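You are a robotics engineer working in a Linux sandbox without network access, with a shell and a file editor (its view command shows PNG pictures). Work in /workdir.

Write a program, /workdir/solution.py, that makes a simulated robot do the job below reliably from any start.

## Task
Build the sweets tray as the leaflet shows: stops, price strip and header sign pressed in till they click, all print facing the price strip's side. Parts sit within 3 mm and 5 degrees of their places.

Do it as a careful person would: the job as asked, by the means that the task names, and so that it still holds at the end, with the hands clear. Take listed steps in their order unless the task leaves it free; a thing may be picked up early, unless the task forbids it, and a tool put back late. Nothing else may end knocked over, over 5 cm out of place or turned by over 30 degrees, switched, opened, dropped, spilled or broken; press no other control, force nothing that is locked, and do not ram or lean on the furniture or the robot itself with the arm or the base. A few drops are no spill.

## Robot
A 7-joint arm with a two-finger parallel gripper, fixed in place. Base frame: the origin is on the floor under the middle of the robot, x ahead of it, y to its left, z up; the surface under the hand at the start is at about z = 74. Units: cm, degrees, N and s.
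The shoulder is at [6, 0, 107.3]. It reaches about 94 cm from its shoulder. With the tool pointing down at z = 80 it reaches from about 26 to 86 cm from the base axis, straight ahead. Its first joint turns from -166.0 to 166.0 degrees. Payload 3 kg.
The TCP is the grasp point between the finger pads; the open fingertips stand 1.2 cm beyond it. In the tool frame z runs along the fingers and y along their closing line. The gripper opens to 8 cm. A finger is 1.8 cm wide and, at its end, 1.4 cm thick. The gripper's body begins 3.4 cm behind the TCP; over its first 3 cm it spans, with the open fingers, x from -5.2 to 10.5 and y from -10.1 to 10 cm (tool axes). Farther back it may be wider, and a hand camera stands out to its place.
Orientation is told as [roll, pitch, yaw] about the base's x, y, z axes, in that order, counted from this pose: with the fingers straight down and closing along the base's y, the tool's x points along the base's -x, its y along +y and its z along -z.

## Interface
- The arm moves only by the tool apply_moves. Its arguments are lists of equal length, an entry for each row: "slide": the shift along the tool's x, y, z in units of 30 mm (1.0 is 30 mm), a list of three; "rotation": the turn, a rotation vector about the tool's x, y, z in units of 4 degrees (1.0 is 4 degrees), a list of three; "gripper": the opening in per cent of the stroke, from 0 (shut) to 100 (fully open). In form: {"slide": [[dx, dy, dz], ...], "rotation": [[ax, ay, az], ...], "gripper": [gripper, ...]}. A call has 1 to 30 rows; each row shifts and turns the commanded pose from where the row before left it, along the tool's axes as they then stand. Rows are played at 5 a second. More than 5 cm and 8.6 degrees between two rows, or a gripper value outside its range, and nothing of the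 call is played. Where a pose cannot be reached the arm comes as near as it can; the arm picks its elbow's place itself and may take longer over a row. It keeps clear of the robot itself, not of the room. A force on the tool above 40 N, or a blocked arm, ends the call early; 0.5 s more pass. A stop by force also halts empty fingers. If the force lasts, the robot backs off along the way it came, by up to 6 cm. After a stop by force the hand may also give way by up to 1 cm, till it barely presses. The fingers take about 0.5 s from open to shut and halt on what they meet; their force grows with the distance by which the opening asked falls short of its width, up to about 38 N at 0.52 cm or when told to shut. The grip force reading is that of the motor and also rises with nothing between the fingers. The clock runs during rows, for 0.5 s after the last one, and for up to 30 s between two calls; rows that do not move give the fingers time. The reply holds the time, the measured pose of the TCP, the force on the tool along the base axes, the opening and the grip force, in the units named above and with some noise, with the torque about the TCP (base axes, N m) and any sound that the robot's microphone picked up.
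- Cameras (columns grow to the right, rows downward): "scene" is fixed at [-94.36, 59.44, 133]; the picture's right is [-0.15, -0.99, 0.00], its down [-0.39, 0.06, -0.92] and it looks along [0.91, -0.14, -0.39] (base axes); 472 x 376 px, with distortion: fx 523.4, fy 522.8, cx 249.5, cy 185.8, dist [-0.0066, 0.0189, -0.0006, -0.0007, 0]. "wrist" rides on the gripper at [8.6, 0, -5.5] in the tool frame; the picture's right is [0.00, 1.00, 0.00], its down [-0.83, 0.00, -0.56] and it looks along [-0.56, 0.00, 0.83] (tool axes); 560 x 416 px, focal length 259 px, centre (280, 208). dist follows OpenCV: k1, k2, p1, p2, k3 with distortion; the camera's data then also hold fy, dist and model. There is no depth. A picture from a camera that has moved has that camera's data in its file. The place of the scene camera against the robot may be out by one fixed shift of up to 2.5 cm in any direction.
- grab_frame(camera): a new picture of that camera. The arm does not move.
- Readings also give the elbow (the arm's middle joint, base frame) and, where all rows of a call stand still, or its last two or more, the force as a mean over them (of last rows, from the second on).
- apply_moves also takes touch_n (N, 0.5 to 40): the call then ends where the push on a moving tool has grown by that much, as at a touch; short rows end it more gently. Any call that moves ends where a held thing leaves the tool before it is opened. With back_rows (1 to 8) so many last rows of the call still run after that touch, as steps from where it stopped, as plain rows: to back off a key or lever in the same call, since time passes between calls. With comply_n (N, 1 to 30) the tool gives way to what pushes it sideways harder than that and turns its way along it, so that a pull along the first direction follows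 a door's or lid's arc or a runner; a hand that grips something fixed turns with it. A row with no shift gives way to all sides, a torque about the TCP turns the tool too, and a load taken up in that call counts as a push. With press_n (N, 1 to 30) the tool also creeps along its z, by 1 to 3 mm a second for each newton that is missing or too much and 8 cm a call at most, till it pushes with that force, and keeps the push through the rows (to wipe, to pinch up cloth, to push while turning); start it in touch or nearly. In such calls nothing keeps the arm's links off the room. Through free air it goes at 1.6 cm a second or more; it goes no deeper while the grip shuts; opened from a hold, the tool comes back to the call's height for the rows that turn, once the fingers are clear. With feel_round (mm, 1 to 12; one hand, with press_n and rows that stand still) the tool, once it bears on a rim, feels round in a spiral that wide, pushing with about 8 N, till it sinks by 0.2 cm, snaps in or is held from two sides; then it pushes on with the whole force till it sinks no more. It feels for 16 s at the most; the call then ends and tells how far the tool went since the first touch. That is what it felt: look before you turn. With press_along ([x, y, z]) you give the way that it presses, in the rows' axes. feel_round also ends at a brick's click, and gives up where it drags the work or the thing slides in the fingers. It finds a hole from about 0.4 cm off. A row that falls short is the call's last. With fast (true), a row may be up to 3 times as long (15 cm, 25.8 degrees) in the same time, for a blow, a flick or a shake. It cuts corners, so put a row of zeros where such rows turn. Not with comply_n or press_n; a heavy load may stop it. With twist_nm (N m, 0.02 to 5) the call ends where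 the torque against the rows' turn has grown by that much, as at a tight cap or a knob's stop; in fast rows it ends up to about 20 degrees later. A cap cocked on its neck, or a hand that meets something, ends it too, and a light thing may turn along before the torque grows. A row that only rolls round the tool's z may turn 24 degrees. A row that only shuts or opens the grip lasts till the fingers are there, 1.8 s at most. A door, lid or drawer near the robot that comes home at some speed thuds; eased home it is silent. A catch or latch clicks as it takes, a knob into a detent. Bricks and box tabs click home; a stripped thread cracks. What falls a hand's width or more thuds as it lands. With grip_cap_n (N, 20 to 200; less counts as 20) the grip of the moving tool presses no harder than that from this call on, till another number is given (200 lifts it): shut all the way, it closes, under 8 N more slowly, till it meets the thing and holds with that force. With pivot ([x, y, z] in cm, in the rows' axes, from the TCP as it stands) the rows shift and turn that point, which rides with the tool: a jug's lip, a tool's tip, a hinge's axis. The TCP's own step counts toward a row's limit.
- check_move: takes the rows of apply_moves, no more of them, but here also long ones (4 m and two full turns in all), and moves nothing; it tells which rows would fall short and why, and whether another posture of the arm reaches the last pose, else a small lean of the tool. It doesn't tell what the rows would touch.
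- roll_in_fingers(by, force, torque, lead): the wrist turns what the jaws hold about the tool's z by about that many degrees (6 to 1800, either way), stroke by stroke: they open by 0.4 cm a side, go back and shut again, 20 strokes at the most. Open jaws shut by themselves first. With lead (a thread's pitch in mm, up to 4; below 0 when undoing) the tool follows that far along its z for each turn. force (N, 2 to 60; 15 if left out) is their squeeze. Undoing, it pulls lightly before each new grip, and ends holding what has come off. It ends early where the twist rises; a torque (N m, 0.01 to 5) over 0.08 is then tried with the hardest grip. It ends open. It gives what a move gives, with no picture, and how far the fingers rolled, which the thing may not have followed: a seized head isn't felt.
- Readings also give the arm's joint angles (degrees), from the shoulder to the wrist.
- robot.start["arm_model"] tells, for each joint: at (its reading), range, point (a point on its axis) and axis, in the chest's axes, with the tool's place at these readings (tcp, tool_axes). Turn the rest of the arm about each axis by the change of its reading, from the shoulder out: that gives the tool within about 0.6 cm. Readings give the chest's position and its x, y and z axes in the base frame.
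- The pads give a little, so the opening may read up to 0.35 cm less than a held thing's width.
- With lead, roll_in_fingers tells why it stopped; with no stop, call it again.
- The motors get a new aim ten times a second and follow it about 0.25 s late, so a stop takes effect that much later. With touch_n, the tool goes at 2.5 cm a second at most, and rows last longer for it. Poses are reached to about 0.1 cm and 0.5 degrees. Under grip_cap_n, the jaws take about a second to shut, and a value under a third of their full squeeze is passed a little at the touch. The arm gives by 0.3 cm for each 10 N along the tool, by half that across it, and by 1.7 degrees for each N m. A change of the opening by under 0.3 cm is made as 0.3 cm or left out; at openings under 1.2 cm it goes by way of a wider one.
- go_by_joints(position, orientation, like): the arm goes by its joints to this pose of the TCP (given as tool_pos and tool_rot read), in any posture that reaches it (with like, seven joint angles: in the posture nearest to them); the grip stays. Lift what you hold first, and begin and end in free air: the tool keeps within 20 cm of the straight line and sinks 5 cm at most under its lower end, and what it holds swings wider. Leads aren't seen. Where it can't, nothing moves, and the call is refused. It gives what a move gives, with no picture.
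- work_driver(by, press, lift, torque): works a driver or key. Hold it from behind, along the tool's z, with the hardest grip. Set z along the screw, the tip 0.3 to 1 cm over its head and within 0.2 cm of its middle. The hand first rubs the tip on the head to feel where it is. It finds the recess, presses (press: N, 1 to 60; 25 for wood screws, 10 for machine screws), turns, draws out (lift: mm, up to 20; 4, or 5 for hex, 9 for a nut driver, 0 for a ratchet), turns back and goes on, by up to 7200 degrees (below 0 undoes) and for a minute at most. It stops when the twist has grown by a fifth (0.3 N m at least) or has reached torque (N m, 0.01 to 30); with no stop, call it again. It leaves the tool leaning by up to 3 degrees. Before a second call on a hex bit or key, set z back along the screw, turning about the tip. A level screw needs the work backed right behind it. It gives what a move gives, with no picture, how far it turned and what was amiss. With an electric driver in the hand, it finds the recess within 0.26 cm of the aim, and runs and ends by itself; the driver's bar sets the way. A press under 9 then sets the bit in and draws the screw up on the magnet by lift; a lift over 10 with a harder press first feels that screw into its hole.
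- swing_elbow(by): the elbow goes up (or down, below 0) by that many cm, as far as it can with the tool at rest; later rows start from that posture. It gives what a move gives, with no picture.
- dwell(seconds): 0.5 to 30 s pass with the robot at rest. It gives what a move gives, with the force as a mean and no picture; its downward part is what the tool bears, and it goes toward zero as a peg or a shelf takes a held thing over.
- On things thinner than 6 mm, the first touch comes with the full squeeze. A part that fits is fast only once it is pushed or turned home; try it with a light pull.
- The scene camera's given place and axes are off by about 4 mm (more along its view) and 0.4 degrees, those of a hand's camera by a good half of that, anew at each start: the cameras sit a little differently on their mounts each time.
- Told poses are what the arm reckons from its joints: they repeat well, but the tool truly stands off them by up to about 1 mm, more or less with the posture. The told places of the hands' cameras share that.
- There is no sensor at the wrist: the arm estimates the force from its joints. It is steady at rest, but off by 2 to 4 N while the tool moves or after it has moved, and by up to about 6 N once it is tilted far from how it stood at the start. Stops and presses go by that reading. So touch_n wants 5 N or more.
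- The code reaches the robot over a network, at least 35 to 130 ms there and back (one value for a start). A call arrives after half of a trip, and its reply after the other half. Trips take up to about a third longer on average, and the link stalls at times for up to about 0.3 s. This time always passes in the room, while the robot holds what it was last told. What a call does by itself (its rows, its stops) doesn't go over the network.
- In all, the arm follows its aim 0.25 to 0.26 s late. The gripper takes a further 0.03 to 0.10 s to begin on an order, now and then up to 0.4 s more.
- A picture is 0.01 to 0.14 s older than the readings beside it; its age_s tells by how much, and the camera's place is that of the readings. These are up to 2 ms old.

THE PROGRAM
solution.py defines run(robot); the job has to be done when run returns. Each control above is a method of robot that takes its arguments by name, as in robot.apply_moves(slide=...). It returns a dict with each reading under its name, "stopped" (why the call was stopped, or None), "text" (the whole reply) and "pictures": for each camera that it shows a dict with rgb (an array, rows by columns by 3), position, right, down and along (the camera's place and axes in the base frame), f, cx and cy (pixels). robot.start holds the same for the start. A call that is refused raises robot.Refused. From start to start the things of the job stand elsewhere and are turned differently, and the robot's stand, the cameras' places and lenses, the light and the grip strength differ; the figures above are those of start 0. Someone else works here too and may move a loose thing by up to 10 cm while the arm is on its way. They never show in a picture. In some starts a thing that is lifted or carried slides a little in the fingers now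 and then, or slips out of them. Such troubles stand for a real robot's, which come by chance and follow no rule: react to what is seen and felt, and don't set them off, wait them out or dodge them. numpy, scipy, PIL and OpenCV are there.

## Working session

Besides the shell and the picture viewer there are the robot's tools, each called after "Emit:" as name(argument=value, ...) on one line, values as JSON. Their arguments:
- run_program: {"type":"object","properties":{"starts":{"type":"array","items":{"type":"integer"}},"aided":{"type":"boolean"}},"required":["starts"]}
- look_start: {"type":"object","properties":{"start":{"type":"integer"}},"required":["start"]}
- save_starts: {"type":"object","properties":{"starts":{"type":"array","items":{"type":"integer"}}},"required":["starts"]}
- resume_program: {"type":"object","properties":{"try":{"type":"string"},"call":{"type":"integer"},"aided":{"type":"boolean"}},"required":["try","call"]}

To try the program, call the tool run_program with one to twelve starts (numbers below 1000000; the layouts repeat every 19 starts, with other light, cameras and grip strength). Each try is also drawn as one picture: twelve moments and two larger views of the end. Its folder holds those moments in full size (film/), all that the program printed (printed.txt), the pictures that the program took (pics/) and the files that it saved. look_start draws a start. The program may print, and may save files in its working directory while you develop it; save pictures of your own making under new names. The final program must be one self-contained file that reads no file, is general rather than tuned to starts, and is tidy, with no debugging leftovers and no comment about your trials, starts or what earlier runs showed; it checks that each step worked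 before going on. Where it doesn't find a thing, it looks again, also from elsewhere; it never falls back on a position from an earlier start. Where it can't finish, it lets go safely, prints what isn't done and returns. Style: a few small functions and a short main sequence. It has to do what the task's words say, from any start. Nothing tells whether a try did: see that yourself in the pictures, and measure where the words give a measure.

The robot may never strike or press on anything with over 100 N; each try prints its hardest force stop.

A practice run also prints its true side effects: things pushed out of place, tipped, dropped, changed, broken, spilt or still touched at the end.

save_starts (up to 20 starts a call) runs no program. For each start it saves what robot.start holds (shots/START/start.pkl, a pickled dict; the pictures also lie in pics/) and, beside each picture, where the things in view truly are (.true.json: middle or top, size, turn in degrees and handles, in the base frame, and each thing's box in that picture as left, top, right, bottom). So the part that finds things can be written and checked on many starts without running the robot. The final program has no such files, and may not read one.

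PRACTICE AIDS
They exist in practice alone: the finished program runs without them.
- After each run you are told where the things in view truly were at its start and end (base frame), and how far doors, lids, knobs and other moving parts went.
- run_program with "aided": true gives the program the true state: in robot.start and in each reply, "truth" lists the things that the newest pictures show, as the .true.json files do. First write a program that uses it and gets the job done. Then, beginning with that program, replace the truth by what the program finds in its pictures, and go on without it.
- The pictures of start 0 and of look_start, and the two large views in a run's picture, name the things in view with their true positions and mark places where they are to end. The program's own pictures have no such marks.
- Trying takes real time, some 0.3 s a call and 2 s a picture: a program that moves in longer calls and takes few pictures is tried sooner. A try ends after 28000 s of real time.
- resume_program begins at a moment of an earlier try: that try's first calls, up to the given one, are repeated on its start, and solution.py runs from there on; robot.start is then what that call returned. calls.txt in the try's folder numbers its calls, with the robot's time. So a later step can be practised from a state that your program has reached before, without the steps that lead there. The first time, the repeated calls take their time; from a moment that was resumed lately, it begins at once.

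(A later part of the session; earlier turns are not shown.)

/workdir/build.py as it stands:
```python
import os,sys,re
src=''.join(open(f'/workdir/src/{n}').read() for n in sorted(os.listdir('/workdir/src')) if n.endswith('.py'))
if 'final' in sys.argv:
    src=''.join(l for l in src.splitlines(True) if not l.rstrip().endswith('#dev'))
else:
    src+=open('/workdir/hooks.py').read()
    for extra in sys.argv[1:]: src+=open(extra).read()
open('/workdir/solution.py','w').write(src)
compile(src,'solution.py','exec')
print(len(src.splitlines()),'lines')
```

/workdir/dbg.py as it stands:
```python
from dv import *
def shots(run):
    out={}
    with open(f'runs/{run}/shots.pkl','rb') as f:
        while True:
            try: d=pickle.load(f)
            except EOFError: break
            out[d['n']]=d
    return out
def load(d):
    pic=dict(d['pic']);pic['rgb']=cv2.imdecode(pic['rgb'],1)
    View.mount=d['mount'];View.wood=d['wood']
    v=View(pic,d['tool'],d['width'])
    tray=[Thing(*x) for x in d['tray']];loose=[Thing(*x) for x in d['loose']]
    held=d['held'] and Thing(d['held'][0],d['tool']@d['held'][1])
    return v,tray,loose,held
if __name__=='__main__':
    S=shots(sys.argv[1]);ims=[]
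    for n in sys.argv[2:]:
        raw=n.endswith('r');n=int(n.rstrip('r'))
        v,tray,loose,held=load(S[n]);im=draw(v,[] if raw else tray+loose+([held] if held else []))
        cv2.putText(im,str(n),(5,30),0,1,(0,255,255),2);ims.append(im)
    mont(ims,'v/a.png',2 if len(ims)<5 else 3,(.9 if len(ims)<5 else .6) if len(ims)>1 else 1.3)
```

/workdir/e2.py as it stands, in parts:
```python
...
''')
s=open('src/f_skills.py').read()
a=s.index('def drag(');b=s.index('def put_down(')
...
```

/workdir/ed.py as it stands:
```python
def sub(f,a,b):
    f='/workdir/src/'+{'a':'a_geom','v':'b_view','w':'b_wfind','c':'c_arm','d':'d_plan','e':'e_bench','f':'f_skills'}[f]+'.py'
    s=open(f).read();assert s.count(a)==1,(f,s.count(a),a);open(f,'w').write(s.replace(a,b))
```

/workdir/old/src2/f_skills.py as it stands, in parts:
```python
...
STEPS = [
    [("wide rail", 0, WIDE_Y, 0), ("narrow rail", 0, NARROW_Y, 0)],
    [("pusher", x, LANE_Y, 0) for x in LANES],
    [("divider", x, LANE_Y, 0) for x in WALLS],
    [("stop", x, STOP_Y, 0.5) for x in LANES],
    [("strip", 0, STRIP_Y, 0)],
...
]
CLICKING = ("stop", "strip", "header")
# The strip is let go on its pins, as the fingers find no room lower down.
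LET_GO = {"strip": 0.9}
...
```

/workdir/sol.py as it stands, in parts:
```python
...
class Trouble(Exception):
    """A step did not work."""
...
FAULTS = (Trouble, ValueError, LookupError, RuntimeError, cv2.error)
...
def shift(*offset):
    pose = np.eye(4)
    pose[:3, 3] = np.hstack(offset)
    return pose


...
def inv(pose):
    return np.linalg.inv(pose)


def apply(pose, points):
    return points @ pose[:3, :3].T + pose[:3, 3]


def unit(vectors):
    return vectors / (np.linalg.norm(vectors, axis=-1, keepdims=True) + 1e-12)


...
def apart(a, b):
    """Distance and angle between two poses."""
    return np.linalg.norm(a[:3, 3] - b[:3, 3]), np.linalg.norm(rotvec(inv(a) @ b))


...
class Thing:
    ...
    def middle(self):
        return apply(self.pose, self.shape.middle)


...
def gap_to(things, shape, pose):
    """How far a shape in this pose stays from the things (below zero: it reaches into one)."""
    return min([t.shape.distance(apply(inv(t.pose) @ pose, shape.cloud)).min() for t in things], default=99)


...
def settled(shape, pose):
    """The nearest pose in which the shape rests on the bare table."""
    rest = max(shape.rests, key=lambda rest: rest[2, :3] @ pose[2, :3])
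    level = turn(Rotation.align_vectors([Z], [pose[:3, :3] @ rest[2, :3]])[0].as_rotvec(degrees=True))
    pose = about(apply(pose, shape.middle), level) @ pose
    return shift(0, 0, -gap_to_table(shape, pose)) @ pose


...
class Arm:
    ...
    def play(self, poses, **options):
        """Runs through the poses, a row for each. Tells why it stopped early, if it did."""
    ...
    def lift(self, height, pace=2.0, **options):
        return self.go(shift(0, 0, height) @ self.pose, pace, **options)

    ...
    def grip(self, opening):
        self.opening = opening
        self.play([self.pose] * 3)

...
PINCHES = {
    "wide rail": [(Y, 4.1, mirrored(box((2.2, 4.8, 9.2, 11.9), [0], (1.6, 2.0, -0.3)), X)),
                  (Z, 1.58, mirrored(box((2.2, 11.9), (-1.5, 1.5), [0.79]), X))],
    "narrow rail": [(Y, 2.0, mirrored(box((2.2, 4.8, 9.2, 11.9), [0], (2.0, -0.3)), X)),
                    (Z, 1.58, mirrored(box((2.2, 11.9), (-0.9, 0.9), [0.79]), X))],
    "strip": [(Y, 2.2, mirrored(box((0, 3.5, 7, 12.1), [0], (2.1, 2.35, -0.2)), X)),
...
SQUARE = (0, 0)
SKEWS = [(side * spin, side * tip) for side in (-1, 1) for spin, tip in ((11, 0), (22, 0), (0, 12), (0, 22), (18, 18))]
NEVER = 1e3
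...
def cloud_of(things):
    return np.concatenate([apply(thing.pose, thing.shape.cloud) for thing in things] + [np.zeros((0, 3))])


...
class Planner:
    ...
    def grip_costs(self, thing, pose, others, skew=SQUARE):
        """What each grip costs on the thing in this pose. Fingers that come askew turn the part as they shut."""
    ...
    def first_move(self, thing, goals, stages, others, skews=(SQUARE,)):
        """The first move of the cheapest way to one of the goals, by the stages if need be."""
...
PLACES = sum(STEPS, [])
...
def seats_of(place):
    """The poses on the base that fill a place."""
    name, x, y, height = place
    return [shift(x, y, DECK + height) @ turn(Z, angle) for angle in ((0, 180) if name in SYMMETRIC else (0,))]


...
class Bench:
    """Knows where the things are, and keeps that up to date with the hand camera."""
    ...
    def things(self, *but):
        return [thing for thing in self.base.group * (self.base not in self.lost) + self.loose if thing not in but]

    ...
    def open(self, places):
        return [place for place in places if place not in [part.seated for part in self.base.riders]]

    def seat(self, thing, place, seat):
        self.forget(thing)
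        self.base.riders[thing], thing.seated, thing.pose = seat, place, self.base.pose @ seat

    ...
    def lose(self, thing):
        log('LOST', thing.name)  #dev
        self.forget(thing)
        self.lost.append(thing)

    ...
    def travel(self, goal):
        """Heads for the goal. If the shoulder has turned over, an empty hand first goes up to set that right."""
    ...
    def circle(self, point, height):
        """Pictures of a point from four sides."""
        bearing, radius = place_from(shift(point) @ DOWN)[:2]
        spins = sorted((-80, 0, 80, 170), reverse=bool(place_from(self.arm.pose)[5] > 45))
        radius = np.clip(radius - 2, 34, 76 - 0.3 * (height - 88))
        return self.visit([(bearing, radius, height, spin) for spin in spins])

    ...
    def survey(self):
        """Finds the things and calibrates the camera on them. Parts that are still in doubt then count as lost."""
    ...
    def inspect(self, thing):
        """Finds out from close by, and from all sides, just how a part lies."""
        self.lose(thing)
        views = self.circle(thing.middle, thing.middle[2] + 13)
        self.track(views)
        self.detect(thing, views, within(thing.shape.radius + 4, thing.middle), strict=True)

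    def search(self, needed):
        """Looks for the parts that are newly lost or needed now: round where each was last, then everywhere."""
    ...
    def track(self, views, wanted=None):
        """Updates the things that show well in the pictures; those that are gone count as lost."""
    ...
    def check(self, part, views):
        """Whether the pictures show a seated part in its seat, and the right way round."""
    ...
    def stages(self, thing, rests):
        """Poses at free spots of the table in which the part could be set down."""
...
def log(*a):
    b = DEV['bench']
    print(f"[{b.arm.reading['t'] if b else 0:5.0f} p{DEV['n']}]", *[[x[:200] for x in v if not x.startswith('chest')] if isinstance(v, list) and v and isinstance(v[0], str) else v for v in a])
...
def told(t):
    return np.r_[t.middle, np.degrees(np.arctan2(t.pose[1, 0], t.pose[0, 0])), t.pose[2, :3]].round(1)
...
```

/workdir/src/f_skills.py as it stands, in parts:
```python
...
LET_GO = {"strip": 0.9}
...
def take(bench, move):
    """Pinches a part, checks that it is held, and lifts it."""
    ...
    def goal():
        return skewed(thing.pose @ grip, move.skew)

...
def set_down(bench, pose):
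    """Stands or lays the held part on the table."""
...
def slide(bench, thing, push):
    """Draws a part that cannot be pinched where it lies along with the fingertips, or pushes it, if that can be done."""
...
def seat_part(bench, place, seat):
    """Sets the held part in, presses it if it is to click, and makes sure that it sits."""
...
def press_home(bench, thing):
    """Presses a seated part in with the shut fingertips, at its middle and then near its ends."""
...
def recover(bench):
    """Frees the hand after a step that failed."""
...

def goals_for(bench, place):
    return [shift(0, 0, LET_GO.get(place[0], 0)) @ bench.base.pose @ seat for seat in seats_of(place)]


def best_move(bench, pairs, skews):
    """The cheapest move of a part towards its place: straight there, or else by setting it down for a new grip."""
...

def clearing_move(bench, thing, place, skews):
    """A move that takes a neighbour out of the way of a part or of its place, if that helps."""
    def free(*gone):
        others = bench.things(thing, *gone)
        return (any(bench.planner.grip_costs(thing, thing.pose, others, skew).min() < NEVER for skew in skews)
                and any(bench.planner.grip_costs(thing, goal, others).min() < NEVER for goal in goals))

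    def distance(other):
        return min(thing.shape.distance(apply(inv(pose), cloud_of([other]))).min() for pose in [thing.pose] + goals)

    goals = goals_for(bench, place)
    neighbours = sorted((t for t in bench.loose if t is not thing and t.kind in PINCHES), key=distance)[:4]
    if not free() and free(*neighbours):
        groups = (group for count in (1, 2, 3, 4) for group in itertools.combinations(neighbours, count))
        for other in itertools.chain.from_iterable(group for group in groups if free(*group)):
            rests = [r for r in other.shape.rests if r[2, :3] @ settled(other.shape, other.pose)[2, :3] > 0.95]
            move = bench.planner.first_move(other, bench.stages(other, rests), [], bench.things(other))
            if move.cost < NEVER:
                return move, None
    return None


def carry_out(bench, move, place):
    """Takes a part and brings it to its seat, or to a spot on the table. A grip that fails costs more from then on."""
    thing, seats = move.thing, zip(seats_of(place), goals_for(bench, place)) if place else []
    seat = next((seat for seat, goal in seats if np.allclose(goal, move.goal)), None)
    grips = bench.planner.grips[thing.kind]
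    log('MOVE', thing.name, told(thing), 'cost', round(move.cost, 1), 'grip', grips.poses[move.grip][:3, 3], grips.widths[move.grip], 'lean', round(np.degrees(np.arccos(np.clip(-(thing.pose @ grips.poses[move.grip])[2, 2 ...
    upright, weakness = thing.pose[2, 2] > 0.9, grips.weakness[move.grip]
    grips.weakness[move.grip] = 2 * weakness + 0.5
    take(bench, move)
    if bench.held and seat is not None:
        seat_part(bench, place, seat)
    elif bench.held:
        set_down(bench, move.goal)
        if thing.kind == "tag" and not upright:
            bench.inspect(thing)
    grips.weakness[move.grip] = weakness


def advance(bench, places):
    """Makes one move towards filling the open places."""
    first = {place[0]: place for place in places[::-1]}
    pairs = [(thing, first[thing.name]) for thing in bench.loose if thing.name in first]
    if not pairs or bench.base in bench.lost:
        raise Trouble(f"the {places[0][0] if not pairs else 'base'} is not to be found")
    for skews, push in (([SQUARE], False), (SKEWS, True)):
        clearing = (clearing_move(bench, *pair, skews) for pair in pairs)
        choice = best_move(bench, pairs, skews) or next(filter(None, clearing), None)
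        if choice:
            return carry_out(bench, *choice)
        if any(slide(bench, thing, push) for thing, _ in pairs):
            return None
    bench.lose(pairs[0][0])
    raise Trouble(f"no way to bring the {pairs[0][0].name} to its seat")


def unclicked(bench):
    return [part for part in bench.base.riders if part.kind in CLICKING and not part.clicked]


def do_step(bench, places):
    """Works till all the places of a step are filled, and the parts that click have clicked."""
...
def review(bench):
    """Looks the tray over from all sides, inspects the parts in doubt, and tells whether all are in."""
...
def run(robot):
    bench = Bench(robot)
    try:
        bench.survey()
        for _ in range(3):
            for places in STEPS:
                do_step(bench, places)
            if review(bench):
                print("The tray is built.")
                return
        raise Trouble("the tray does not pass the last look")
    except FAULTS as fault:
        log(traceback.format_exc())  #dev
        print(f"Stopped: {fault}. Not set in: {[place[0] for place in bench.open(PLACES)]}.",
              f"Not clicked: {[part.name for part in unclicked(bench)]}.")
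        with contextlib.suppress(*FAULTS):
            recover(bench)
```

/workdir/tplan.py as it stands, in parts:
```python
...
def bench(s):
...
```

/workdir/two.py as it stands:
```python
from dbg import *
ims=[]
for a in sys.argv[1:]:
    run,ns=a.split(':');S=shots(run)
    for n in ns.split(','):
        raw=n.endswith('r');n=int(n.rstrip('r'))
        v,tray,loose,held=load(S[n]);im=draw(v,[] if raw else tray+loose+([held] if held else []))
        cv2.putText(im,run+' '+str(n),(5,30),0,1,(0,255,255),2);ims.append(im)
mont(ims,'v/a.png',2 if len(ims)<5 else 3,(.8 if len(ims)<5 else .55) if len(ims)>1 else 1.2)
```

```bash
cd /workdir && export OMP_NUM_THREADS=1 OPENBLAS_NUM_THREADS=1 && cat > e4.py <<'E'
from ed import sub
s=open('src/f_skills.py').read()
a=s.index('def clearing_move(');b=s.index('def carry_out(')
s=s[:a]+'''def clearing_move(bench, thing, place, skews, movable):
    """A move that takes one of the movable parts out of the way of a part or of its place, if that helps."""
    def can_grip(part, poses, gone=(), skews=(SQUARE,)):
        return any(bench.planner.grip_costs(part, pose, bench.things(part, *gone), skew).min() < NEVER
                   for pose in poses for skew in skews)

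    def free(gone):
        return can_grip(thing, [thing.pose], gone, skews) and can_grip(thing, goals, gone)

    def distance(other):
        return min(gap_to([thing], other.shape, thing.pose @ inv(pose) @ other.pose) for pose in [thing.pose] + goals)

    goals = goals_for(bench, place)
    blockers = sorted((other for other in movable if other is not thing and other.kind in PINCHES), key=distance)[:8]
    if free([]) or not free(blockers):
        return None
    for other in sorted(blockers[::-1], key=lambda other: can_grip(other, [other.pose])):
        if free(set(blockers) - {other}):
            blockers.remove(other)
    for other in blockers:
        rests = [r for r in other.shape.rests if r[2, :3] @ settled(other.shape, other.pose)[2, :3] > 0.95]
        move = bench.planner.first_move(other, bench.stages(other, rests), [], bench.things(other))
        if move.cost < NEVER:
            return move, None
    return None


'''+s[b:]
a=s.index('def advance(');b=s.index('def unclicked(')
s=s[:a]+'''def advance(bench, places):
    """Makes one move towards filling the open places, by the gentlest means. What has fallen on the tray goes first."""
    first = {place[0]: place for place in places[::-1]}
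    pairs = [(thing, first[thing.name]) for thing in bench.loose if thing.name in first]
    if not pairs or bench.base in bench.lost:
        raise Trouble(f"the {places[0][0] if not pairs else 'base'} is not to be found")
    pairs = [(thing, place) for thing, place in pairs if gap_to(bench.base.group, thing.shape, thing.pose) < 0.3] or pairs
    liftable = bench.loose + [part for part in bench.base.riders if part.kind in LIFTABLE]
    for skews, movable, push in (([SQUARE], bench.loose, False), (SKEWS, bench.loose, False), ([SQUARE], liftable, True)):
        clearing = (clearing_move(bench, *pair, skews, movable) for pair in pairs)
        choice = best_move(bench, pairs, skews) or next(filter(None, clearing), None)
        if choice:
            return carry_out(bench, *choice)
        if any(slide(bench, thing, push) for thing, _ in pairs):
            return None
    bench.lose(pairs[0][0])
    raise Trouble(f"no way to bring the {pairs[0][0].name} to its seat")


'''+s[b:]
open('src/f_skills.py','w').write(s)
sub('e','''CLICKING = ("stop", "strip", "header")
''','''CLICKING, LIFTABLE = ("stop", "strip", "header"), ("pusher", "divider", "tag")
''')
sub('f','''        for _ in range(3):
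            for places in STEPS:
                do_step(bench, places)
            if review(bench):
                print("The tray is built.")
                return
''','''        for _ in range(2 * len(STEPS)):
            do_step(bench, next((places for places in STEPS if bench.open(places)), []))
            if not bench.open(PLACES) and review(bench):
                print("The tray is built.")
                return
''')
E
python e4.py; python mkres.py 023_start1914 135 && python build.py x_res.py; awk 'length>120 && !/#dev/' src/*.py
```

```text
1834 lines
    """Draws a part that cannot be pinched where it lies along with the fingertips, or pushes it, if that can be done."""
    pairs = [(thing, place) for thing, place in pairs if gap_to(bench.base.group, thing.shape, thing.pose) < 0.3] or pairs
    for skews, movable, push in (([SQUARE], bench.loose, False), (SKEWS, bench.loose, False), ([SQUARE], liftable, True)):
```

Emit:
resume_program(try="023_start1914", call=559, aided=true)

```text
start 1914: the program ran to its end; ended at 2418 s after 569 calls; force stops 0; side effects: none; picture: runs/030_start1914/film.png
truly, at the start (base frame, cm): display tray base middle [47.2, 40.2, 75.5], turned -45.0 degrees; narrow notched rail middle [36.8, 29.5, 74.8], turned -44.0 degrees; wide notched rail middle [32.7, 24.5, 74.8], turned -41.0 degrees; lane divider middle [30.9, 52.7, 77.1], turned 129.0 degrees; lane divider middle [38.1, 63.1, 77.1], turned 42.0 degrees; lane divider middle [26.6, 60.2, 77.1], turned 122.0 degrees; lane divider middle [9.3, 71.9, 77.1], turned -10.0 degrees; spring pusher middle [49.1, 13.6, 76.9], turned -28.0 degrees; price tag middle [62.5, 28.5, 75.8], turned 18.0 degrees; spring pusher middle [62.6,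 14.5, 76.9], turned 139.0 degrees; price tag middle [59.9, 2.1, 75.8], turned -17.0 degrees; spring pusher middle [75.5, 5.1, 76.9], turned 27.0 degrees; price tag middle [62.3, -4.8, 75.8], turned -149.0 degrees; front stop middle [28.1, 83.0, 74.5], turned 69.0 degrees; front stop middle [21.8, 68.0, 74.5], turned -10.0 degrees; front stop middle [19.0, 47.0, 74.5], turned 154.0 degrees
truly, at the end (base frame, cm): display tray base middle [47.2, 40.2, 75.5], turned -45.0 degrees; narrow notched rail middle [51.5, 44.4, 76.6], turned -45.0 degrees; wide notched rail middle [42.9, 35.8, 76.6], turned -45.0 degrees; lane divider middle [55.0, 33.0, 78.9], turned -45.0 degrees; lane divider middle [40.1, 47.9, 78.9], turned -45.0 degrees; lane divider middle [45.1, 42.9, 78.9], turned -45.0 degrees; lane divider middle [50.1, 38.0, 78.9], turned 135.0 degrees; spring pusher middle [52.5, 35.6, 78.7], turned -45.0 degrees; price tag middle [35.5, 38.3, 78.4], turned -45.0 degrees; spring pusher middle [42.6, 45.4, 78.7], turned -45.0 degrees; price tag middle [40.5, 33.4, 78.4], turned -45.0 degrees; spring pusher middle [47.6, 40.5, 78.7], turned -45.0 degrees; price tag middle [45.4, 28.4, 78.4], turned -45.0 degrees; front stop middle [47.2, 30.2, 78.6], turned 135.0 degrees; front stop middle [42.2, 35.1, 78.6], turned -45.0 degrees; front stop middle [37.3, 40.1, 78.6], turned -45.0 degrees
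```

```bash
cd /workdir && grep -vE "travel|^ *$|twist|in hand|aimed|gripped|detect|LOST" runs/030_start1914/printed.txt | cut -c1-190 | head -70
```

```text
[ 1065 p4]   found header [ 56.9  49.1  79.6 -51.1  -0.1  -0.9   0.4] None 
[ 1091 p8]   found header [ 56.9  49.1  79.6 -51.   -0.1  -0.9   0.4] None 
[ 1091 p8] MOVE pusher [ 52.5  35.6  78.7 -44.9  -0.    0.    1. ] cost 3.6 grip [0.   3.   5.15] 0.54 lean 0 skew (0, 0) ('clear', array([0., 0., 1.]))
[ 1130 p11]   set down False [0.7, -1.8, 3.3] 0.02
[ 1133 p11]   found pusher [70.5 18.  76.9  0.   0.   0.   1. ] None err [ 0.   0.1 -2.5] tilt 0/0
[ 1133 p12] MOVE divider [ 50.   38.1  78.9 -44.9  -0.    0.    1. ] cost 3.6 grip [0.  0.  5.3] 0.3 lean 0 skew (0, 0) ('clear', array([0., 0., 1.]))
[ 1166 p15]   set down False [-0.4, 0.3, 2.6] -0.03
[ 1169 p15]   found divider [24.  62.5 77.1  0.   0.   0.   1. ] None err [ 0.   0.  -2.5] tilt 0/0
[ 1169 p16] MOVE pusher [ 47.5  40.5  78.7 -44.9  -0.    0.    1. ] cost 3.6 grip [0.   3.   5.15] 0.54 lean 0 skew (0, 0) ('clear', array([0., 0., 1.]))
[ 1206 p19]   set down False [-0.8, -1.9, 2.6] 0.02
[ 1209 p19]   found pusher [ 3.5 61.5 76.9  0.   0.   0.   1. ] None err [ 0.   0.  -2.5] tilt 0/0
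[ 1209 p20] MOVE header [ 56.8  49.1  79.6 -50.6  -0.1  -0.9   0.4] cost 25.5 grip [ 0.   -1.85  0.7 ] 1.4 lean 38 skew (0, 0) ('stage', array([ 0.  , -0.99, -0.11]))
[ 1243 p23]   set down True [-0.3, -2.4, 1.9] 0.07
[ 1246 p23]   found header [  73.5   -8.    74.8 -135.     0.    -1.    -0.1] None 
[ 1246 p24] MOVE header [  73.5   -8.    74.8 -134.9    0.    -1.    -0.1] cost 15.9 grip [ 0.   -1.85  0.7 ] 1.4 lean 27 skew (0, 0) ('stage', array([ 1.,  0., -0.]))
[ 1279 p27]   set down False [0.3, -1.4, 6.3] 0.04
[ 1283 p27]   found header [ 54.5   8.5  80.  -45.    1.    0.   -0. ] None err [ 0.   0.  -2.6] tilt 90/90
[ 1283 p28] MOVE header [ 54.5   8.4  80.  -45.1   1.    0.   -0. ] cost 7.2 grip [0.  0.  9.4] 0.42 lean 58 skew (0, 0) ('header', 0, 9.1, 0.15)
[ 1323 p32]   inserted left 0.13 False [-0.01  0.03  0.13  0.01 -0.08 -0.13] [-3.2, -3.4, 9.8] []
[ 1326 p32]   press 22 -0.12 [-0.4, -4.4, 3.0] ['heard: snap', "stopped in row 14: the force on the tool changed by as much as was asked; the commanded pose now lies on the row's line, as fa
[ 1330 p33]   check header [ 0.25 -0.    0.02 -0.03 -0.01 -0.14] [2.36 0.87 0.49] [2.37 0.88 0.49]
[ 1330 p33] DRAG pusher [70.4 18.  76.9  0.1  0.   0.   1. ] [15.85 66.74 77.32 -0.    0.   89.8 ] [-0.19  0.19  0.44] [-4.33 -2.5   0.  ]
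[ 1356 p34]   on it [ 0.1   0.09 -0.36] [0.4, -1.0, 1.7] ["stopped in row 30: the force on the tool changed by as much as was asked; the commanded pose now lies on the row's line, as far alo
[ 1362 p34]   dragged [-2.22 -1.38 -0.38] [1.2, -2.9, 3.2] []
[ 1368 p34]   dragged [-4.08 -2.3  -0.4 ] [1.9, 0.1, 6.2] []
[ 1391 p38]   found pusher [66.2 15.6 76.9  0.7  0.   0.   1. ] None err [0. 0. 0.] tilt 0/0
[ 1391 p38] DRAG pusher [ 3.6 61.5 76.9  0.3  0.   0.   1. ] [ 91.96  60.66  77.32   0.     0.   180.29] [ 0.34 -0.9   0.44] [-0. -5.  0.]
[ 1431 p39]   on it [ 0.08  0.   -0.38] [0.8, -1.6, 3.9] ["stopped in row 30: the force on the tool changed by as much as was asked; the commanded pose now lies on the row's line, as far alo
[ 1437 p39]   dragged [ 0.12 -2.55 -0.4 ] [0.3, -0.7, 6.4] []
[ 1443 p39]   dragged [ 0.16 -5.05 -0.4 ] [-0.4, 0.6, 5.7] []
[ 1464 p43]   found pusher [ 3.7 56.5 76.9  0.2  0.  -0.   1. ] None err [0. 0. 0.] tilt 0/0
[ 1464 p43] DRAG pusher [66.2 15.6 76.9  0.7  0.   0.   1. ] [ 13.69  62.32  77.32  -0.     0.   -89.12] [ 0.34 -0.9   0.44] [-5.  0.  0.]
[ 1498 p44]   on it [ 0.07  0.07 -0.38] [1.5, 0.3, 2.1] ["stopped in row 30: the force on the tool changed by as much as was asked; the commanded pose now lies on the row's line, as far alon
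[ 1503 p44]   dragged [-2.33  0.04 -0.37] [0.7, -2.1, 4.7] []
[ 1509 p44]   dragged [-4.69 -0.08 -0.39] [3.3, -1.4, 6.3] []
[ 1528 p48]   found pusher [61.4 15.5 76.9  0.4  0.  -0.   1. ] None err [0. 0. 0.] tilt 0/0
[ 1528 p48] DRAG pusher [ 3.7 56.5 76.9  0.2  0.  -0.   1. ] [ 92.04  55.59  77.35   0.     0.   180.31] [ 0.34 -0.9   0.44] [ 4.33 -2.5   0.  ]
[ 1559 p49]   on it [ 0.03  0.02 -0.42] [1.4, -1.6, 1.3] ["stopped in row 30: the force on the tool changed by as much as was asked; the commanded pose now lies on the row's line, as far alo
[ 1565 p49]   dragged [ 2.12 -1.18 -0.42] [-1.3, -1.8, 4.8] []
[ 1571 p49]   dragged [ 4.17 -2.34 -0.42] [-1.8, -0.5, 7.7] []
[ 1589 p53]   found pusher [ 7.9 54.1 76.9  0.3 -0.  -0.   1. ] None err [0. 0. 0.] tilt 0/0
[ 1589 p53] DRAG pusher [61.4 15.5 76.9  0.4  0.  -0.   1. ] [15.89 57.4  77.32 -0.    0.   89.76] [-0.19  0.19  0.44] [-2.5  -4.33  0.  ]
[ 1619 p54]   on it [ 0.    0.06 -0.37] [0.2, 0.1, 1.3] ["stopped in row 30: the force on the tool changed by as much as was asked; the commanded pose now lies on the row's line, as far alon
[ 1625 p54]   dragged [-1.2  -2.05 -0.38] [0.8, 0.0, 4.2] []
[ 1631 p54]   dragged [-2.46 -4.33 -0.38] [0.5, 1.0, 6.0] []
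[ 1651 p58]   found pusher [58.9 11.1 76.9  0.3  0.  -0.   1. ] None err [0. 0. 0.] tilt 0/0
[ 1651 p58] DRAG pusher [ 7.9 54.1 76.9  0.3 -0.  -0.   1. ] [88.24 54.29 77.32 -0.    0.   -0.2 ] [-0.19  0.19  0.44] [5. 0. 0.]
[ 1683 p59]   on it [-0.03 -0.02 -0.39] [0.5, -1.7, 2.0] ["stopped in row 30: the force on the tool changed by as much as was asked; the commanded pose now lies on the row's line, as far alo
[ 1689 p59]   dragged [ 2.59 -0.15 -0.37] [-1.9, -1.3, 4.5] []
[ 1695 p59]   dragged [ 5.1  -0.06 -0.38] [-1.8, -2.0, 8.0] []
[ 1721 p63]   found pusher [13.  54.1 76.9  0.2 -0.   0.   1. ] None err [0. 0. 0.] tilt 0/0
[ 1721 p63] DRAG pusher [58.9 11.1 76.9  0.3  0.  -0.   1. ] [ 10.88  54.19  77.38  -0.     0.   -88.99] [ 0.34 -0.9   0.44] [ 2.5  -4.33  0.  ]
[ 1758 p64]   on it [ 0.08 -0.02 -0.45] [0.2, -1.6, 0.8] ["stopped in row 30: the force on the tool changed by as much as was asked; the commanded pose now lies on the row's line, as far alo
[ 1764 p64]   dragged [ 1.25 -2.31 -0.46] [0.3, -0.2, 3.1] []
[ 1770 p64]   dragged [ 2.58 -4.22 -0.45] [-0.7, 1.1, 6.1] []
[ 1788 p68]   found pusher [61.5  6.9 76.9  0.2  0.  -0.   1. ] None err [0. 0. 0.] tilt 0/0
[ 1788 p68] DRAG pusher [13.  54.1 76.9  0.2 -0.   0.   1. ] [82.86 54.73 77.33 -0.    0.   -0.22] [-0.19  0.19  0.44] [-5.  0.  0.]
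[ 1820 p69]   on it [-0.03  0.08 -0.38] [1.2, -2.6, 2.3] ["stopped in row 30: the force on the tool changed by as much as was asked; the commanded pose now lies on the row's line, as far alo
[ 1826 p69]   dragged [-2.59  0.14 -0.41] [1.6, -1.7, 4.2] []
[ 1832 p69]   dragged [-5.16  0.09 -0.4 ] [2.1, -1.0, 5.2] []
[ 1858 p73]   found pusher [ 7.8 54.2 76.9  0.4 -0.   0.   1. ] None err [-0.1  0.   0. ] tilt 0/0
[ 1858 p73] DRAG pusher [61.5  6.9 76.9  0.2  0.  -0.   1. ] [ 6.16 56.14 77.32 -0.    0.   90.95] [ 0.34 -0.9   0.44] [-0. -5.  0.]
[ 1892 p74]   on it [ 0.03  0.04 -0.4 ] [-0.9, -0.2, 2.1] ["stopped in row 30: the force on the tool changed by as much as was asked; the commanded pose now lies on the row's line, as far al
[ 1898 p74]   dragged [ 0.12 -2.54 -0.4 ] [0.8, 0.3, 4.2] []
[ 1904 p74]   dragged [ 0.11 -5.07 -0.38] [0.2, -0.3, 5.1] []
[ 1929 p78]   found pusher [61.6  1.8 76.9  0.   0.  -0.   1. ] None err [0. 0. 0.] tilt 0/0
[ 1929 p78] DRAG pusher [ 7.8 54.2 76.9  0.4 -0.   0.   1. ] [88.25 54.39 77.35 -0.    0.   -0.2 ] [-0.19  0.19  0.44] [5. 0. 0.]
[ 1962 p79]   on it [ 0.03  0.01 -0.43] [-0.9, -1.5, 3.9] ["stopped in row 30: the force on the tool changed by as much as was asked; the commanded pose now lies on the row's line, as far al
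[ 1968 p79]   dragged [ 2.54 -0.1  -0.43] [-0.2, -1.7, 4.3] []
[ 1974 p79]   dragged [ 5.11 -0.   -0.4 ] [-0.7, -1.8, 5.6] []
```

```bash
cd /workdir && export OMP_NUM_THREADS=1 OPENBLAS_NUM_THREADS=1 && grep -vE "travel|^ *$|twist|in hand|aimed|gripped|detect|LOST|dragged|on it" runs/030_start1914/printed.txt | cut -c1-190 | tail -45 | grep -v check; python two.py 030_start1914:33,33r
```

```text
[ 2002 p83]   found pusher [13.  54.1 76.9  0.4 -0.  -0.   1. ] None err [0. 0. 0.] tilt 0/0
[ 2002 p83] DRAG pusher [61.6  1.8 76.9  0.   0.  -0.   1. ] [  0.89  55.92  77.35  -0.     0.   -89.07] [ 0.33 -0.9   0.44] [-0. -5.  0.]
[ 2074 p88]   found pusher [61.7 -3.5 76.9 -0.2  0.  -0.   1. ] None err [ 0.  -0.1  0. ] tilt 0/0
[ 2074 p88] DRAG pusher [13.  54.1 76.9  0.4 -0.  -0.   1. ] [82.9  54.73 77.33 -0.    0.   -0.22] [-0.19  0.19  0.44] [-5.  0.  0.]
[ 2144 p93]   found pusher [ 7.8 54.2 76.9  0.4 -0.  -0.   1. ] None err [0. 0. 0.] tilt 0/0
[ 2144 p93] MOVE divider [ 45.   43.   78.9 -44.9  -0.    0.    1. ] cost 3.6 grip [0.  0.  5.3] 0.3 lean 0 skew (0, 0) ('clear', array([0., 0., 1.]))
[ 2201 p96]   set down False [-0.8, 0.2, 2.0] -0.01
[ 2204 p96]   found divider [71.5 18.5 77.1  0.   0.   0.   1. ] None err [ 0.   0.  -2.5] tilt 0/0
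[ 2204 p97] MOVE pusher [ 7.8 54.2 76.9  0.4 -0.  -0.   1. ] cost 6.1 grip [0.  3.  4.6] 3.95 lean 0 skew (0, 0) ('pusher', 0.0, 0.4, 0)
[ 2237 p101] TROUBLE  []
Trying again: the pusher has slid too far in the fingers.
[ 2250 p102]   set down True [0.9, 0.2, 1.9] 1.58
[ 2254 p102]   found pusher [  3.5  61.5  76.9 -45.    0.    0.    1. ] None err [ 0.2  0.3 -3.7] tilt 0/23
[ 2254 p103]   see pusher show 0.35 paint 0.92 edges 0.78 moved 0.88 0.7 True err [-0.1  0.   0. ] tilt 0/0
[ 2254 p103] MOVE pusher [  2.8  61.   76.9 -44.3   0.    0.    1. ] cost 9.6 grip [0.  3.  4.6] 3.95 lean 0 skew (0, 0) ('pusher', 0.0, 0.4, 0)
[ 2288 p107]   inserted left -0.04 False [-0.03  0.01 -0.01 -0.55  0.31  0.04] [1.0, -1.8, 6.9] []
[ 2291 p108] MOVE pusher [61.7 -3.5 76.9 -0.2  0.  -0.   1. ] cost 5.8 grip [1.   3.   5.15] 0.54 lean 16 skew (0, 0) ('pusher', 7.0, 0.4, 0)
[ 2322 p112]   inserted left -0.12 False [-0.01  0.1  -0.12  0.01 -0.08  0.14] [0.1, -4.7, 5.7] []
[ 2325 p113] MOVE divider [71.6 18.5 77.1 -0.2  0.   0.   1. ] cost 3.6 grip [0.  0.  5.3] 0.3 lean 0 skew (0, 0) ('divider', -3.5, 0.4, 0)
[ 2357 p117]   inserted left 0.06 False [ 0.03  0.06  0.06 -0.18 -0.02  0.03] [-0.8, -4.4, 8.5] []
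[ 2362 p118] MOVE divider [24.1 62.6 77.1 -0.3  0.   0.   1. ] cost 3.6 grip [0.  0.  5.3] 0.3 lean 0 skew (0, 0) ('divider', 3.5, 0.4, 0)
[ 2394 p122]   inserted left 0.06 False [-0.03  0.03  0.06 -0.05  0.47  0.11] [-0.2, -2.3, 7.0] []
The tray is built.
[ 2418 p127] real time 1454 cpu 348
```

View /workdir/runs/030_start1914/film.png

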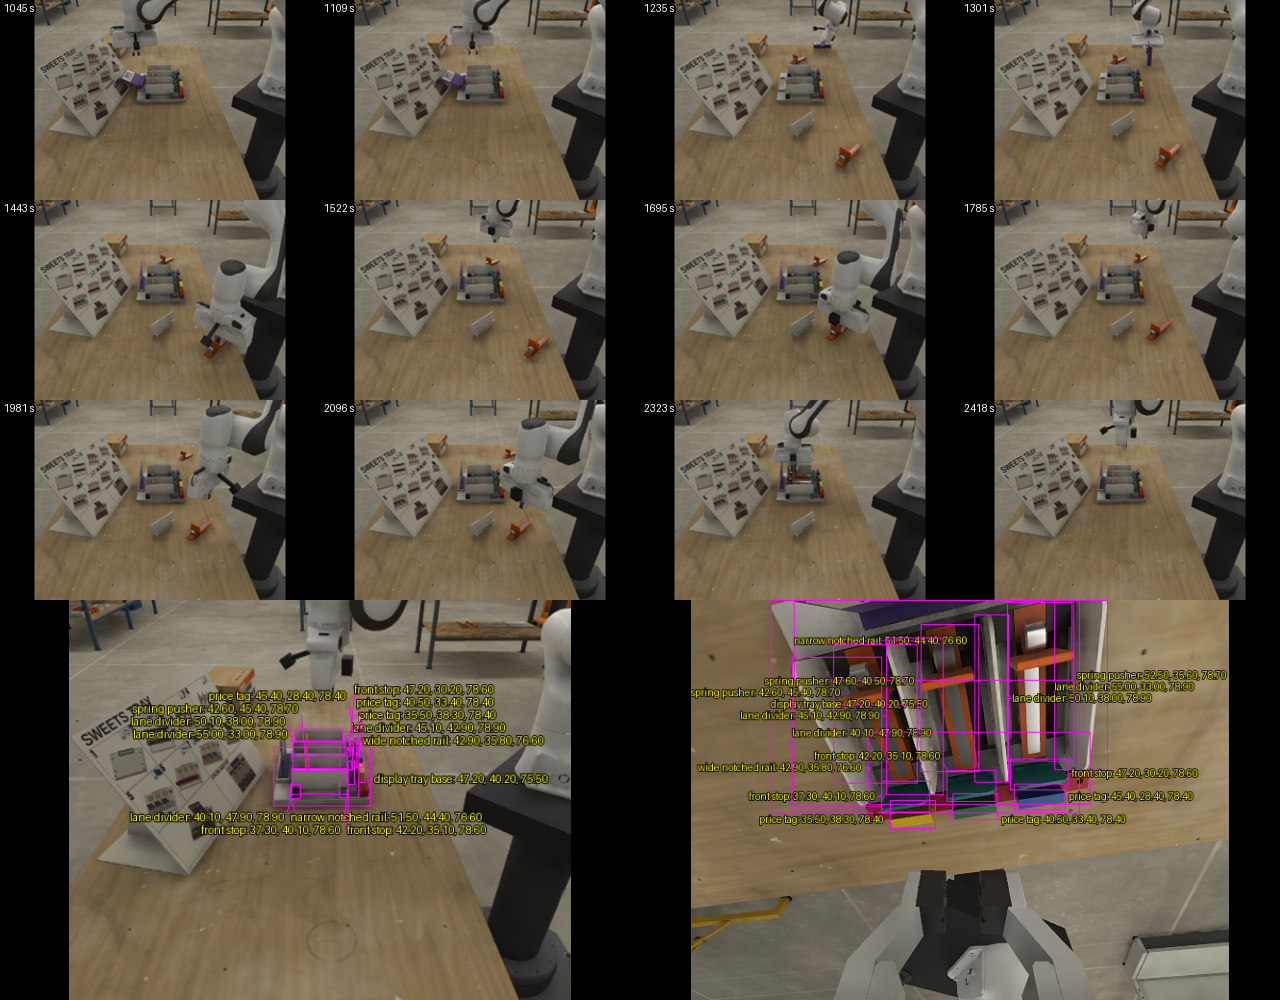

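```bash
cd /workdir && export OMP_NUM_THREADS=1 OPENBLAS_NUM_THREADS=1 && cat > e5.py <<'E'
from ed import sub
s=open('src/f_skills.py').read()
a=s.index('def goals_for(')
s=s[:a]+'''def goals_for(bench, thing, place):
    """The poses that fill a place or, without a place, those at free spots of the table with the same side up."""
    if place:
        return [shift(0, 0, LET_GO.get(thing.kind, 0)) @ bench.base.pose @ seat for seat in seats_of(place)]
    up = settled(thing.shape, thing.pose)[2, :3]
    return bench.stages(thing, [rest for rest in thing.shape.rests if rest[2, :3] @ up > 0.95])


def can_grip(bench, thing, poses, gone=(), skews=(SQUARE,)):
    """Whether the part could be gripped in one of the poses, if some other parts were gone."""
    return any(bench.planner.grip_costs(thing, pose, bench.things(thing, *gone), skew).min() < NEVER
               for pose in poses for skew in skews)


def best_move(bench, pairs, skews):
    """The cheapest move of a part towards its place: straight there, or else by setting it down for a new grip."""
    for level, limit in enumerate((7, 30, NEVER)):
        moves = []
        for thing, place in pairs:
            rests = thing.shape.rests
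            rests = ([], [r for r in rests if max(r[2, 2], r[2, :3] @ thing.pose[2, :3]) > 0.95], rests)[level]
            goals, stages = goals_for(bench, thing, place), bench.stages(thing, rests)
            moves.append((bench.planner.first_move(thing, goals, stages, bench.things(thing), skews), place))
        move, place = min(moves, key=lambda pair: pair[0].cost)
        if move.cost < limit:
            return move, place
    return None


def clearing_move(bench, thing, place, skews, movable):
    """A move that takes one of the movable parts out of the way of a part or of its place, if that helps."""
    def free(gone):
        return can_grip(bench, thing, [thing.pose], gone, skews) and can_grip(bench, thing, goals, gone)

    def distance(other):
        return min(thing.shape.distance(apply(inv(pose), cloud_of([other]))).min() for pose in [thing.pose] + goals)

    goals = goals_for(bench, thing, place)
    blockers = sorted((other for other in movable if other is not thing and other.kind in PINCHES), key=distance)[:8]
    if free([]) or not free(blockers):
        return None
    for other in sorted(blockers[::-1], key=lambda other: can_grip(bench, other, [other.pose])):
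        if free(set(blockers) - {other}):
            blockers.remove(other)
    return best_move(bench, [(other, None) for other in blockers], [SQUARE])


def carry_out(bench, move, place):
    """Takes a part and brings it to its seat, or to a spot on the table. A grip that fails costs more from then on."""
    thing, grips = move.thing, bench.planner.grips[move.thing.kind]
    seats = zip(seats_of(place), goals_for(bench, thing, place)) if place else []
    seat = next((seat for seat, goal in seats if np.allclose(goal, move.goal)), None)
    log('MOVE', thing.name, told(thing), 'cost', round(move.cost, 1), 'grip', grips.poses[move.grip][:3, 3], grips.widths[move.grip], 'lean', round(np.degrees(np.arccos(np.clip(-(thing.pose @ grips.poses[move.grip])[2, 2], -1, 1)))), 'skew', move.skew, place if seat is not None else ('stage' if place else 'clear', move.goal[2, :3]))  #dev
    upright, weakness = thing.pose[2, 2] > 0.9, grips.weakness[move.grip]
    grips.weakness[move.grip] = 2 * weakness + 0.5
    take(bench, move)
    if bench.held and seat is not None:
        seat_part(bench, place, seat)
    elif bench.held:
        set_down(bench, move.goal)
        if thing.kind == "tag" and not upright:
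            bench.inspect(thing)
    grips.weakness[move.grip] = weakness


def next_parts(bench):
    """The parts to go on with, each with its place if that is due. What has fallen on other things goes first."""
    places = {place[0]: place for place in bench.due()[::-1]}
    parts = [thing for thing in bench.loose if thing.kind in PINCHES]
    fallen = [part for part in parts if np.greater(apart(settled(part.shape, part.pose), part.pose), (0.6, 10)).any()]
    return [(part, places.get(part.name)) for part in fallen or [part for part in parts if part.name in places]]


def advance(bench):
    """Makes one move towards filling the places that are due, by the gentlest means that will do."""
    pairs, liftable = next_parts(bench), [part for part in bench.base.riders if part.kind in LIFTABLE]
    if not pairs:
        raise Trouble(f"the {bench.due()[0][0]} is not to be found")
    for skews, unseat in (([SQUARE], False), (SKEWS, False), ([SQUARE], True)):
        clearing = (clearing_move(bench, *pair, skews, bench.loose + liftable * unseat) for pair in pairs)
        choice = best_move(bench, pairs, skews) or next(filter(None, clearing), None)
        if choice:
            return carry_out(bench, *choice)
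        for thing, place in pairs:
            if can_grip(bench, thing, goals_for(bench, thing, place)) and slide(bench, thing, push=unseat):
                return None
    bench.lose(pairs[0][0])
    raise Trouble(f"no way to bring the {pairs[0][0].name} to its seat")


def unclicked(bench):
    return [part for part in bench.base.riders if part.kind in CLICKING and not part.clicked]


def review(bench):
    """Looks the tray over from all sides, inspects the parts in doubt, and tells whether all are in."""
    views = bench.circle(bench.base.middle, 96)
    bench.track(views)
    for part in list(bench.base.riders):
        if not bench.check(part, views) and not part.clicked:
            bench.inspect(part)
    return bool(views) and not bench.due() and bench.base not in bench.lost


def go_on(bench):
    """Does the next piece of work. Tells whether the tray is done."""
    at_hand = [thing.name for thing in bench.loose]
    bench.search(["base"] + [place[0] for place in bench.due() if place[0] not in at_hand])
    if bench.base in bench.lost:
        raise Trouble("the base is not to be found")
    if unclicked(bench):
        press_home(bench, unclicked(bench)[0])
    elif bench.due():
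        advance(bench)
    else:
        return review(bench)
    return False


def build(bench):
    """Goes on till the tray is done, or till too much effort has gone into one part."""
    effort = collections.Counter()
    while effort[len(bench.base.riders)] < 36:
        effort[len(bench.base.riders)] += 1
        try:
            if go_on(bench):
                return
        except FAULTS as fault:
            log('TROUBLE', '' if isinstance(fault, Trouble) else traceback.format_exc(), bench.arm.reading['text'].split('\\n')[12:])  #dev
            print(f"Trying again: {fault}.")
            effort[len(bench.base.riders)] += 2
            with contextlib.suppress(*FAULTS):
                recover(bench)
    raise Trouble("the work does not get any further")


def run(robot):
    bench = Bench(robot)
    try:
        bench.survey()
        build(bench)
        print("The tray is built.")
    except FAULTS as fault:
        log(traceback.format_exc())  #dev
        print(f"Stopped: {fault}. Not set in: {[place[0] for place in bench.open(PLACES)]}.",
              f"Not clicked: {[part.name for part in unclicked(bench)]}.")
        with contextlib.suppress(*FAULTS):
            recover(bench)
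'''
open('src/f_skills.py','w').write(s)
sub('e','''    def seat(self, thing, place, seat):
''','''    def due(self):
        """The open places of the first step that is not done."""
        return next(filter(None, map(self.open, STEPS)), [])

    def seat(self, thing, place, seat):
''')
sub('f','''    """Draws a part that cannot be pinched where it lies along with the fingertips, or pushes it, if that can be done."""''','''    """Draws or pushes a part along with the fingertips, if that can be done, to where it may be pinched."""''')
E
python e5.py; awk 'length>120 && !/#dev/' src/*.py; sed -n '/^def recover/,/^# ---/p' src/f_skills.py
```

```text
def recover(bench):
    """Frees the hand after a step that failed."""
    arm = bench.arm
    if bench.held and arm.width > 0.1:
        try:
            return put_down(bench)
        except FAULTS:
            log('TROUBLE in recover', traceback.format_exc()[-300:])  #dev
            if bench.held and arm.width > 0.1:
                arm.lower(shift(0, 0, TABLE - arm.pose[2, 3]) @ arm.pose)
    if bench.held:
        bench.held.pose = arm.pose @ bench.hold
        bench.lose(bench.held)
    if bench.held or arm.pose[2, 3] < TABLE + 12:
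        let_go(bench)


# ---------------------------------------------------------------- the order of the work
```

```bash
cd /workdir && export OMP_NUM_THREADS=1 OPENBLAS_NUM_THREADS=1 && python - <<'E'
from ed import sub
sub('f','''            effort[len(bench.base.riders)] += 2
            with contextlib.suppress(*FAULTS):
                recover(bench)
''','''            effort[len(bench.base.riders)] += 2
            recover(bench)
''')
E
cat > x_drop.py <<'E'

_insert = insert
DROP = dict(rng=None, done=set())
def insert(bench, seat):
    arm, thing = bench.arm, bench.held
    if DROP['rng'] is None:
        DROP['rng'] = np.random.default_rng(int(abs(bench.base.middle[0]) * 1000))
    rng = DROP['rng']
    chance = {'pusher': .25, 'divider': .3, 'stop': .4, 'tag': .35, 'header': .7, 'strip': .4}.get(thing.kind, .25)
    if thing.kind not in DROP['done'] and rng.random() < chance:
        DROP['done'].add(thing.kind)
        goal = shift(0, 0, 3.8) @ bench.base.pose @ seat @ inv(bench.hold)
        back = unit((arm.pose - goal)[:3, 3] * [1, 1, 0]) * 10 * rng.random() ** 2
        try:
            bench.travel(shift(back) @ goal)
        except OutOfReach:
            bench.travel(goal)
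        log('TESTDROP', thing.name, 'back', back @ bench.base.pose[:3, :3], 'height', (arm.pose - goal)[2, 3].round(1) + 3.8)
        arm.grip(min(8, arm.width + 1.2)); arm.play([arm.pose] * 3)
        arm.lift(3); arm.grip(0)
        raise Trouble('test drop')
    return _insert(bench, seat)
E
python build.py x_drop.py
```

```text
1853 lines
```

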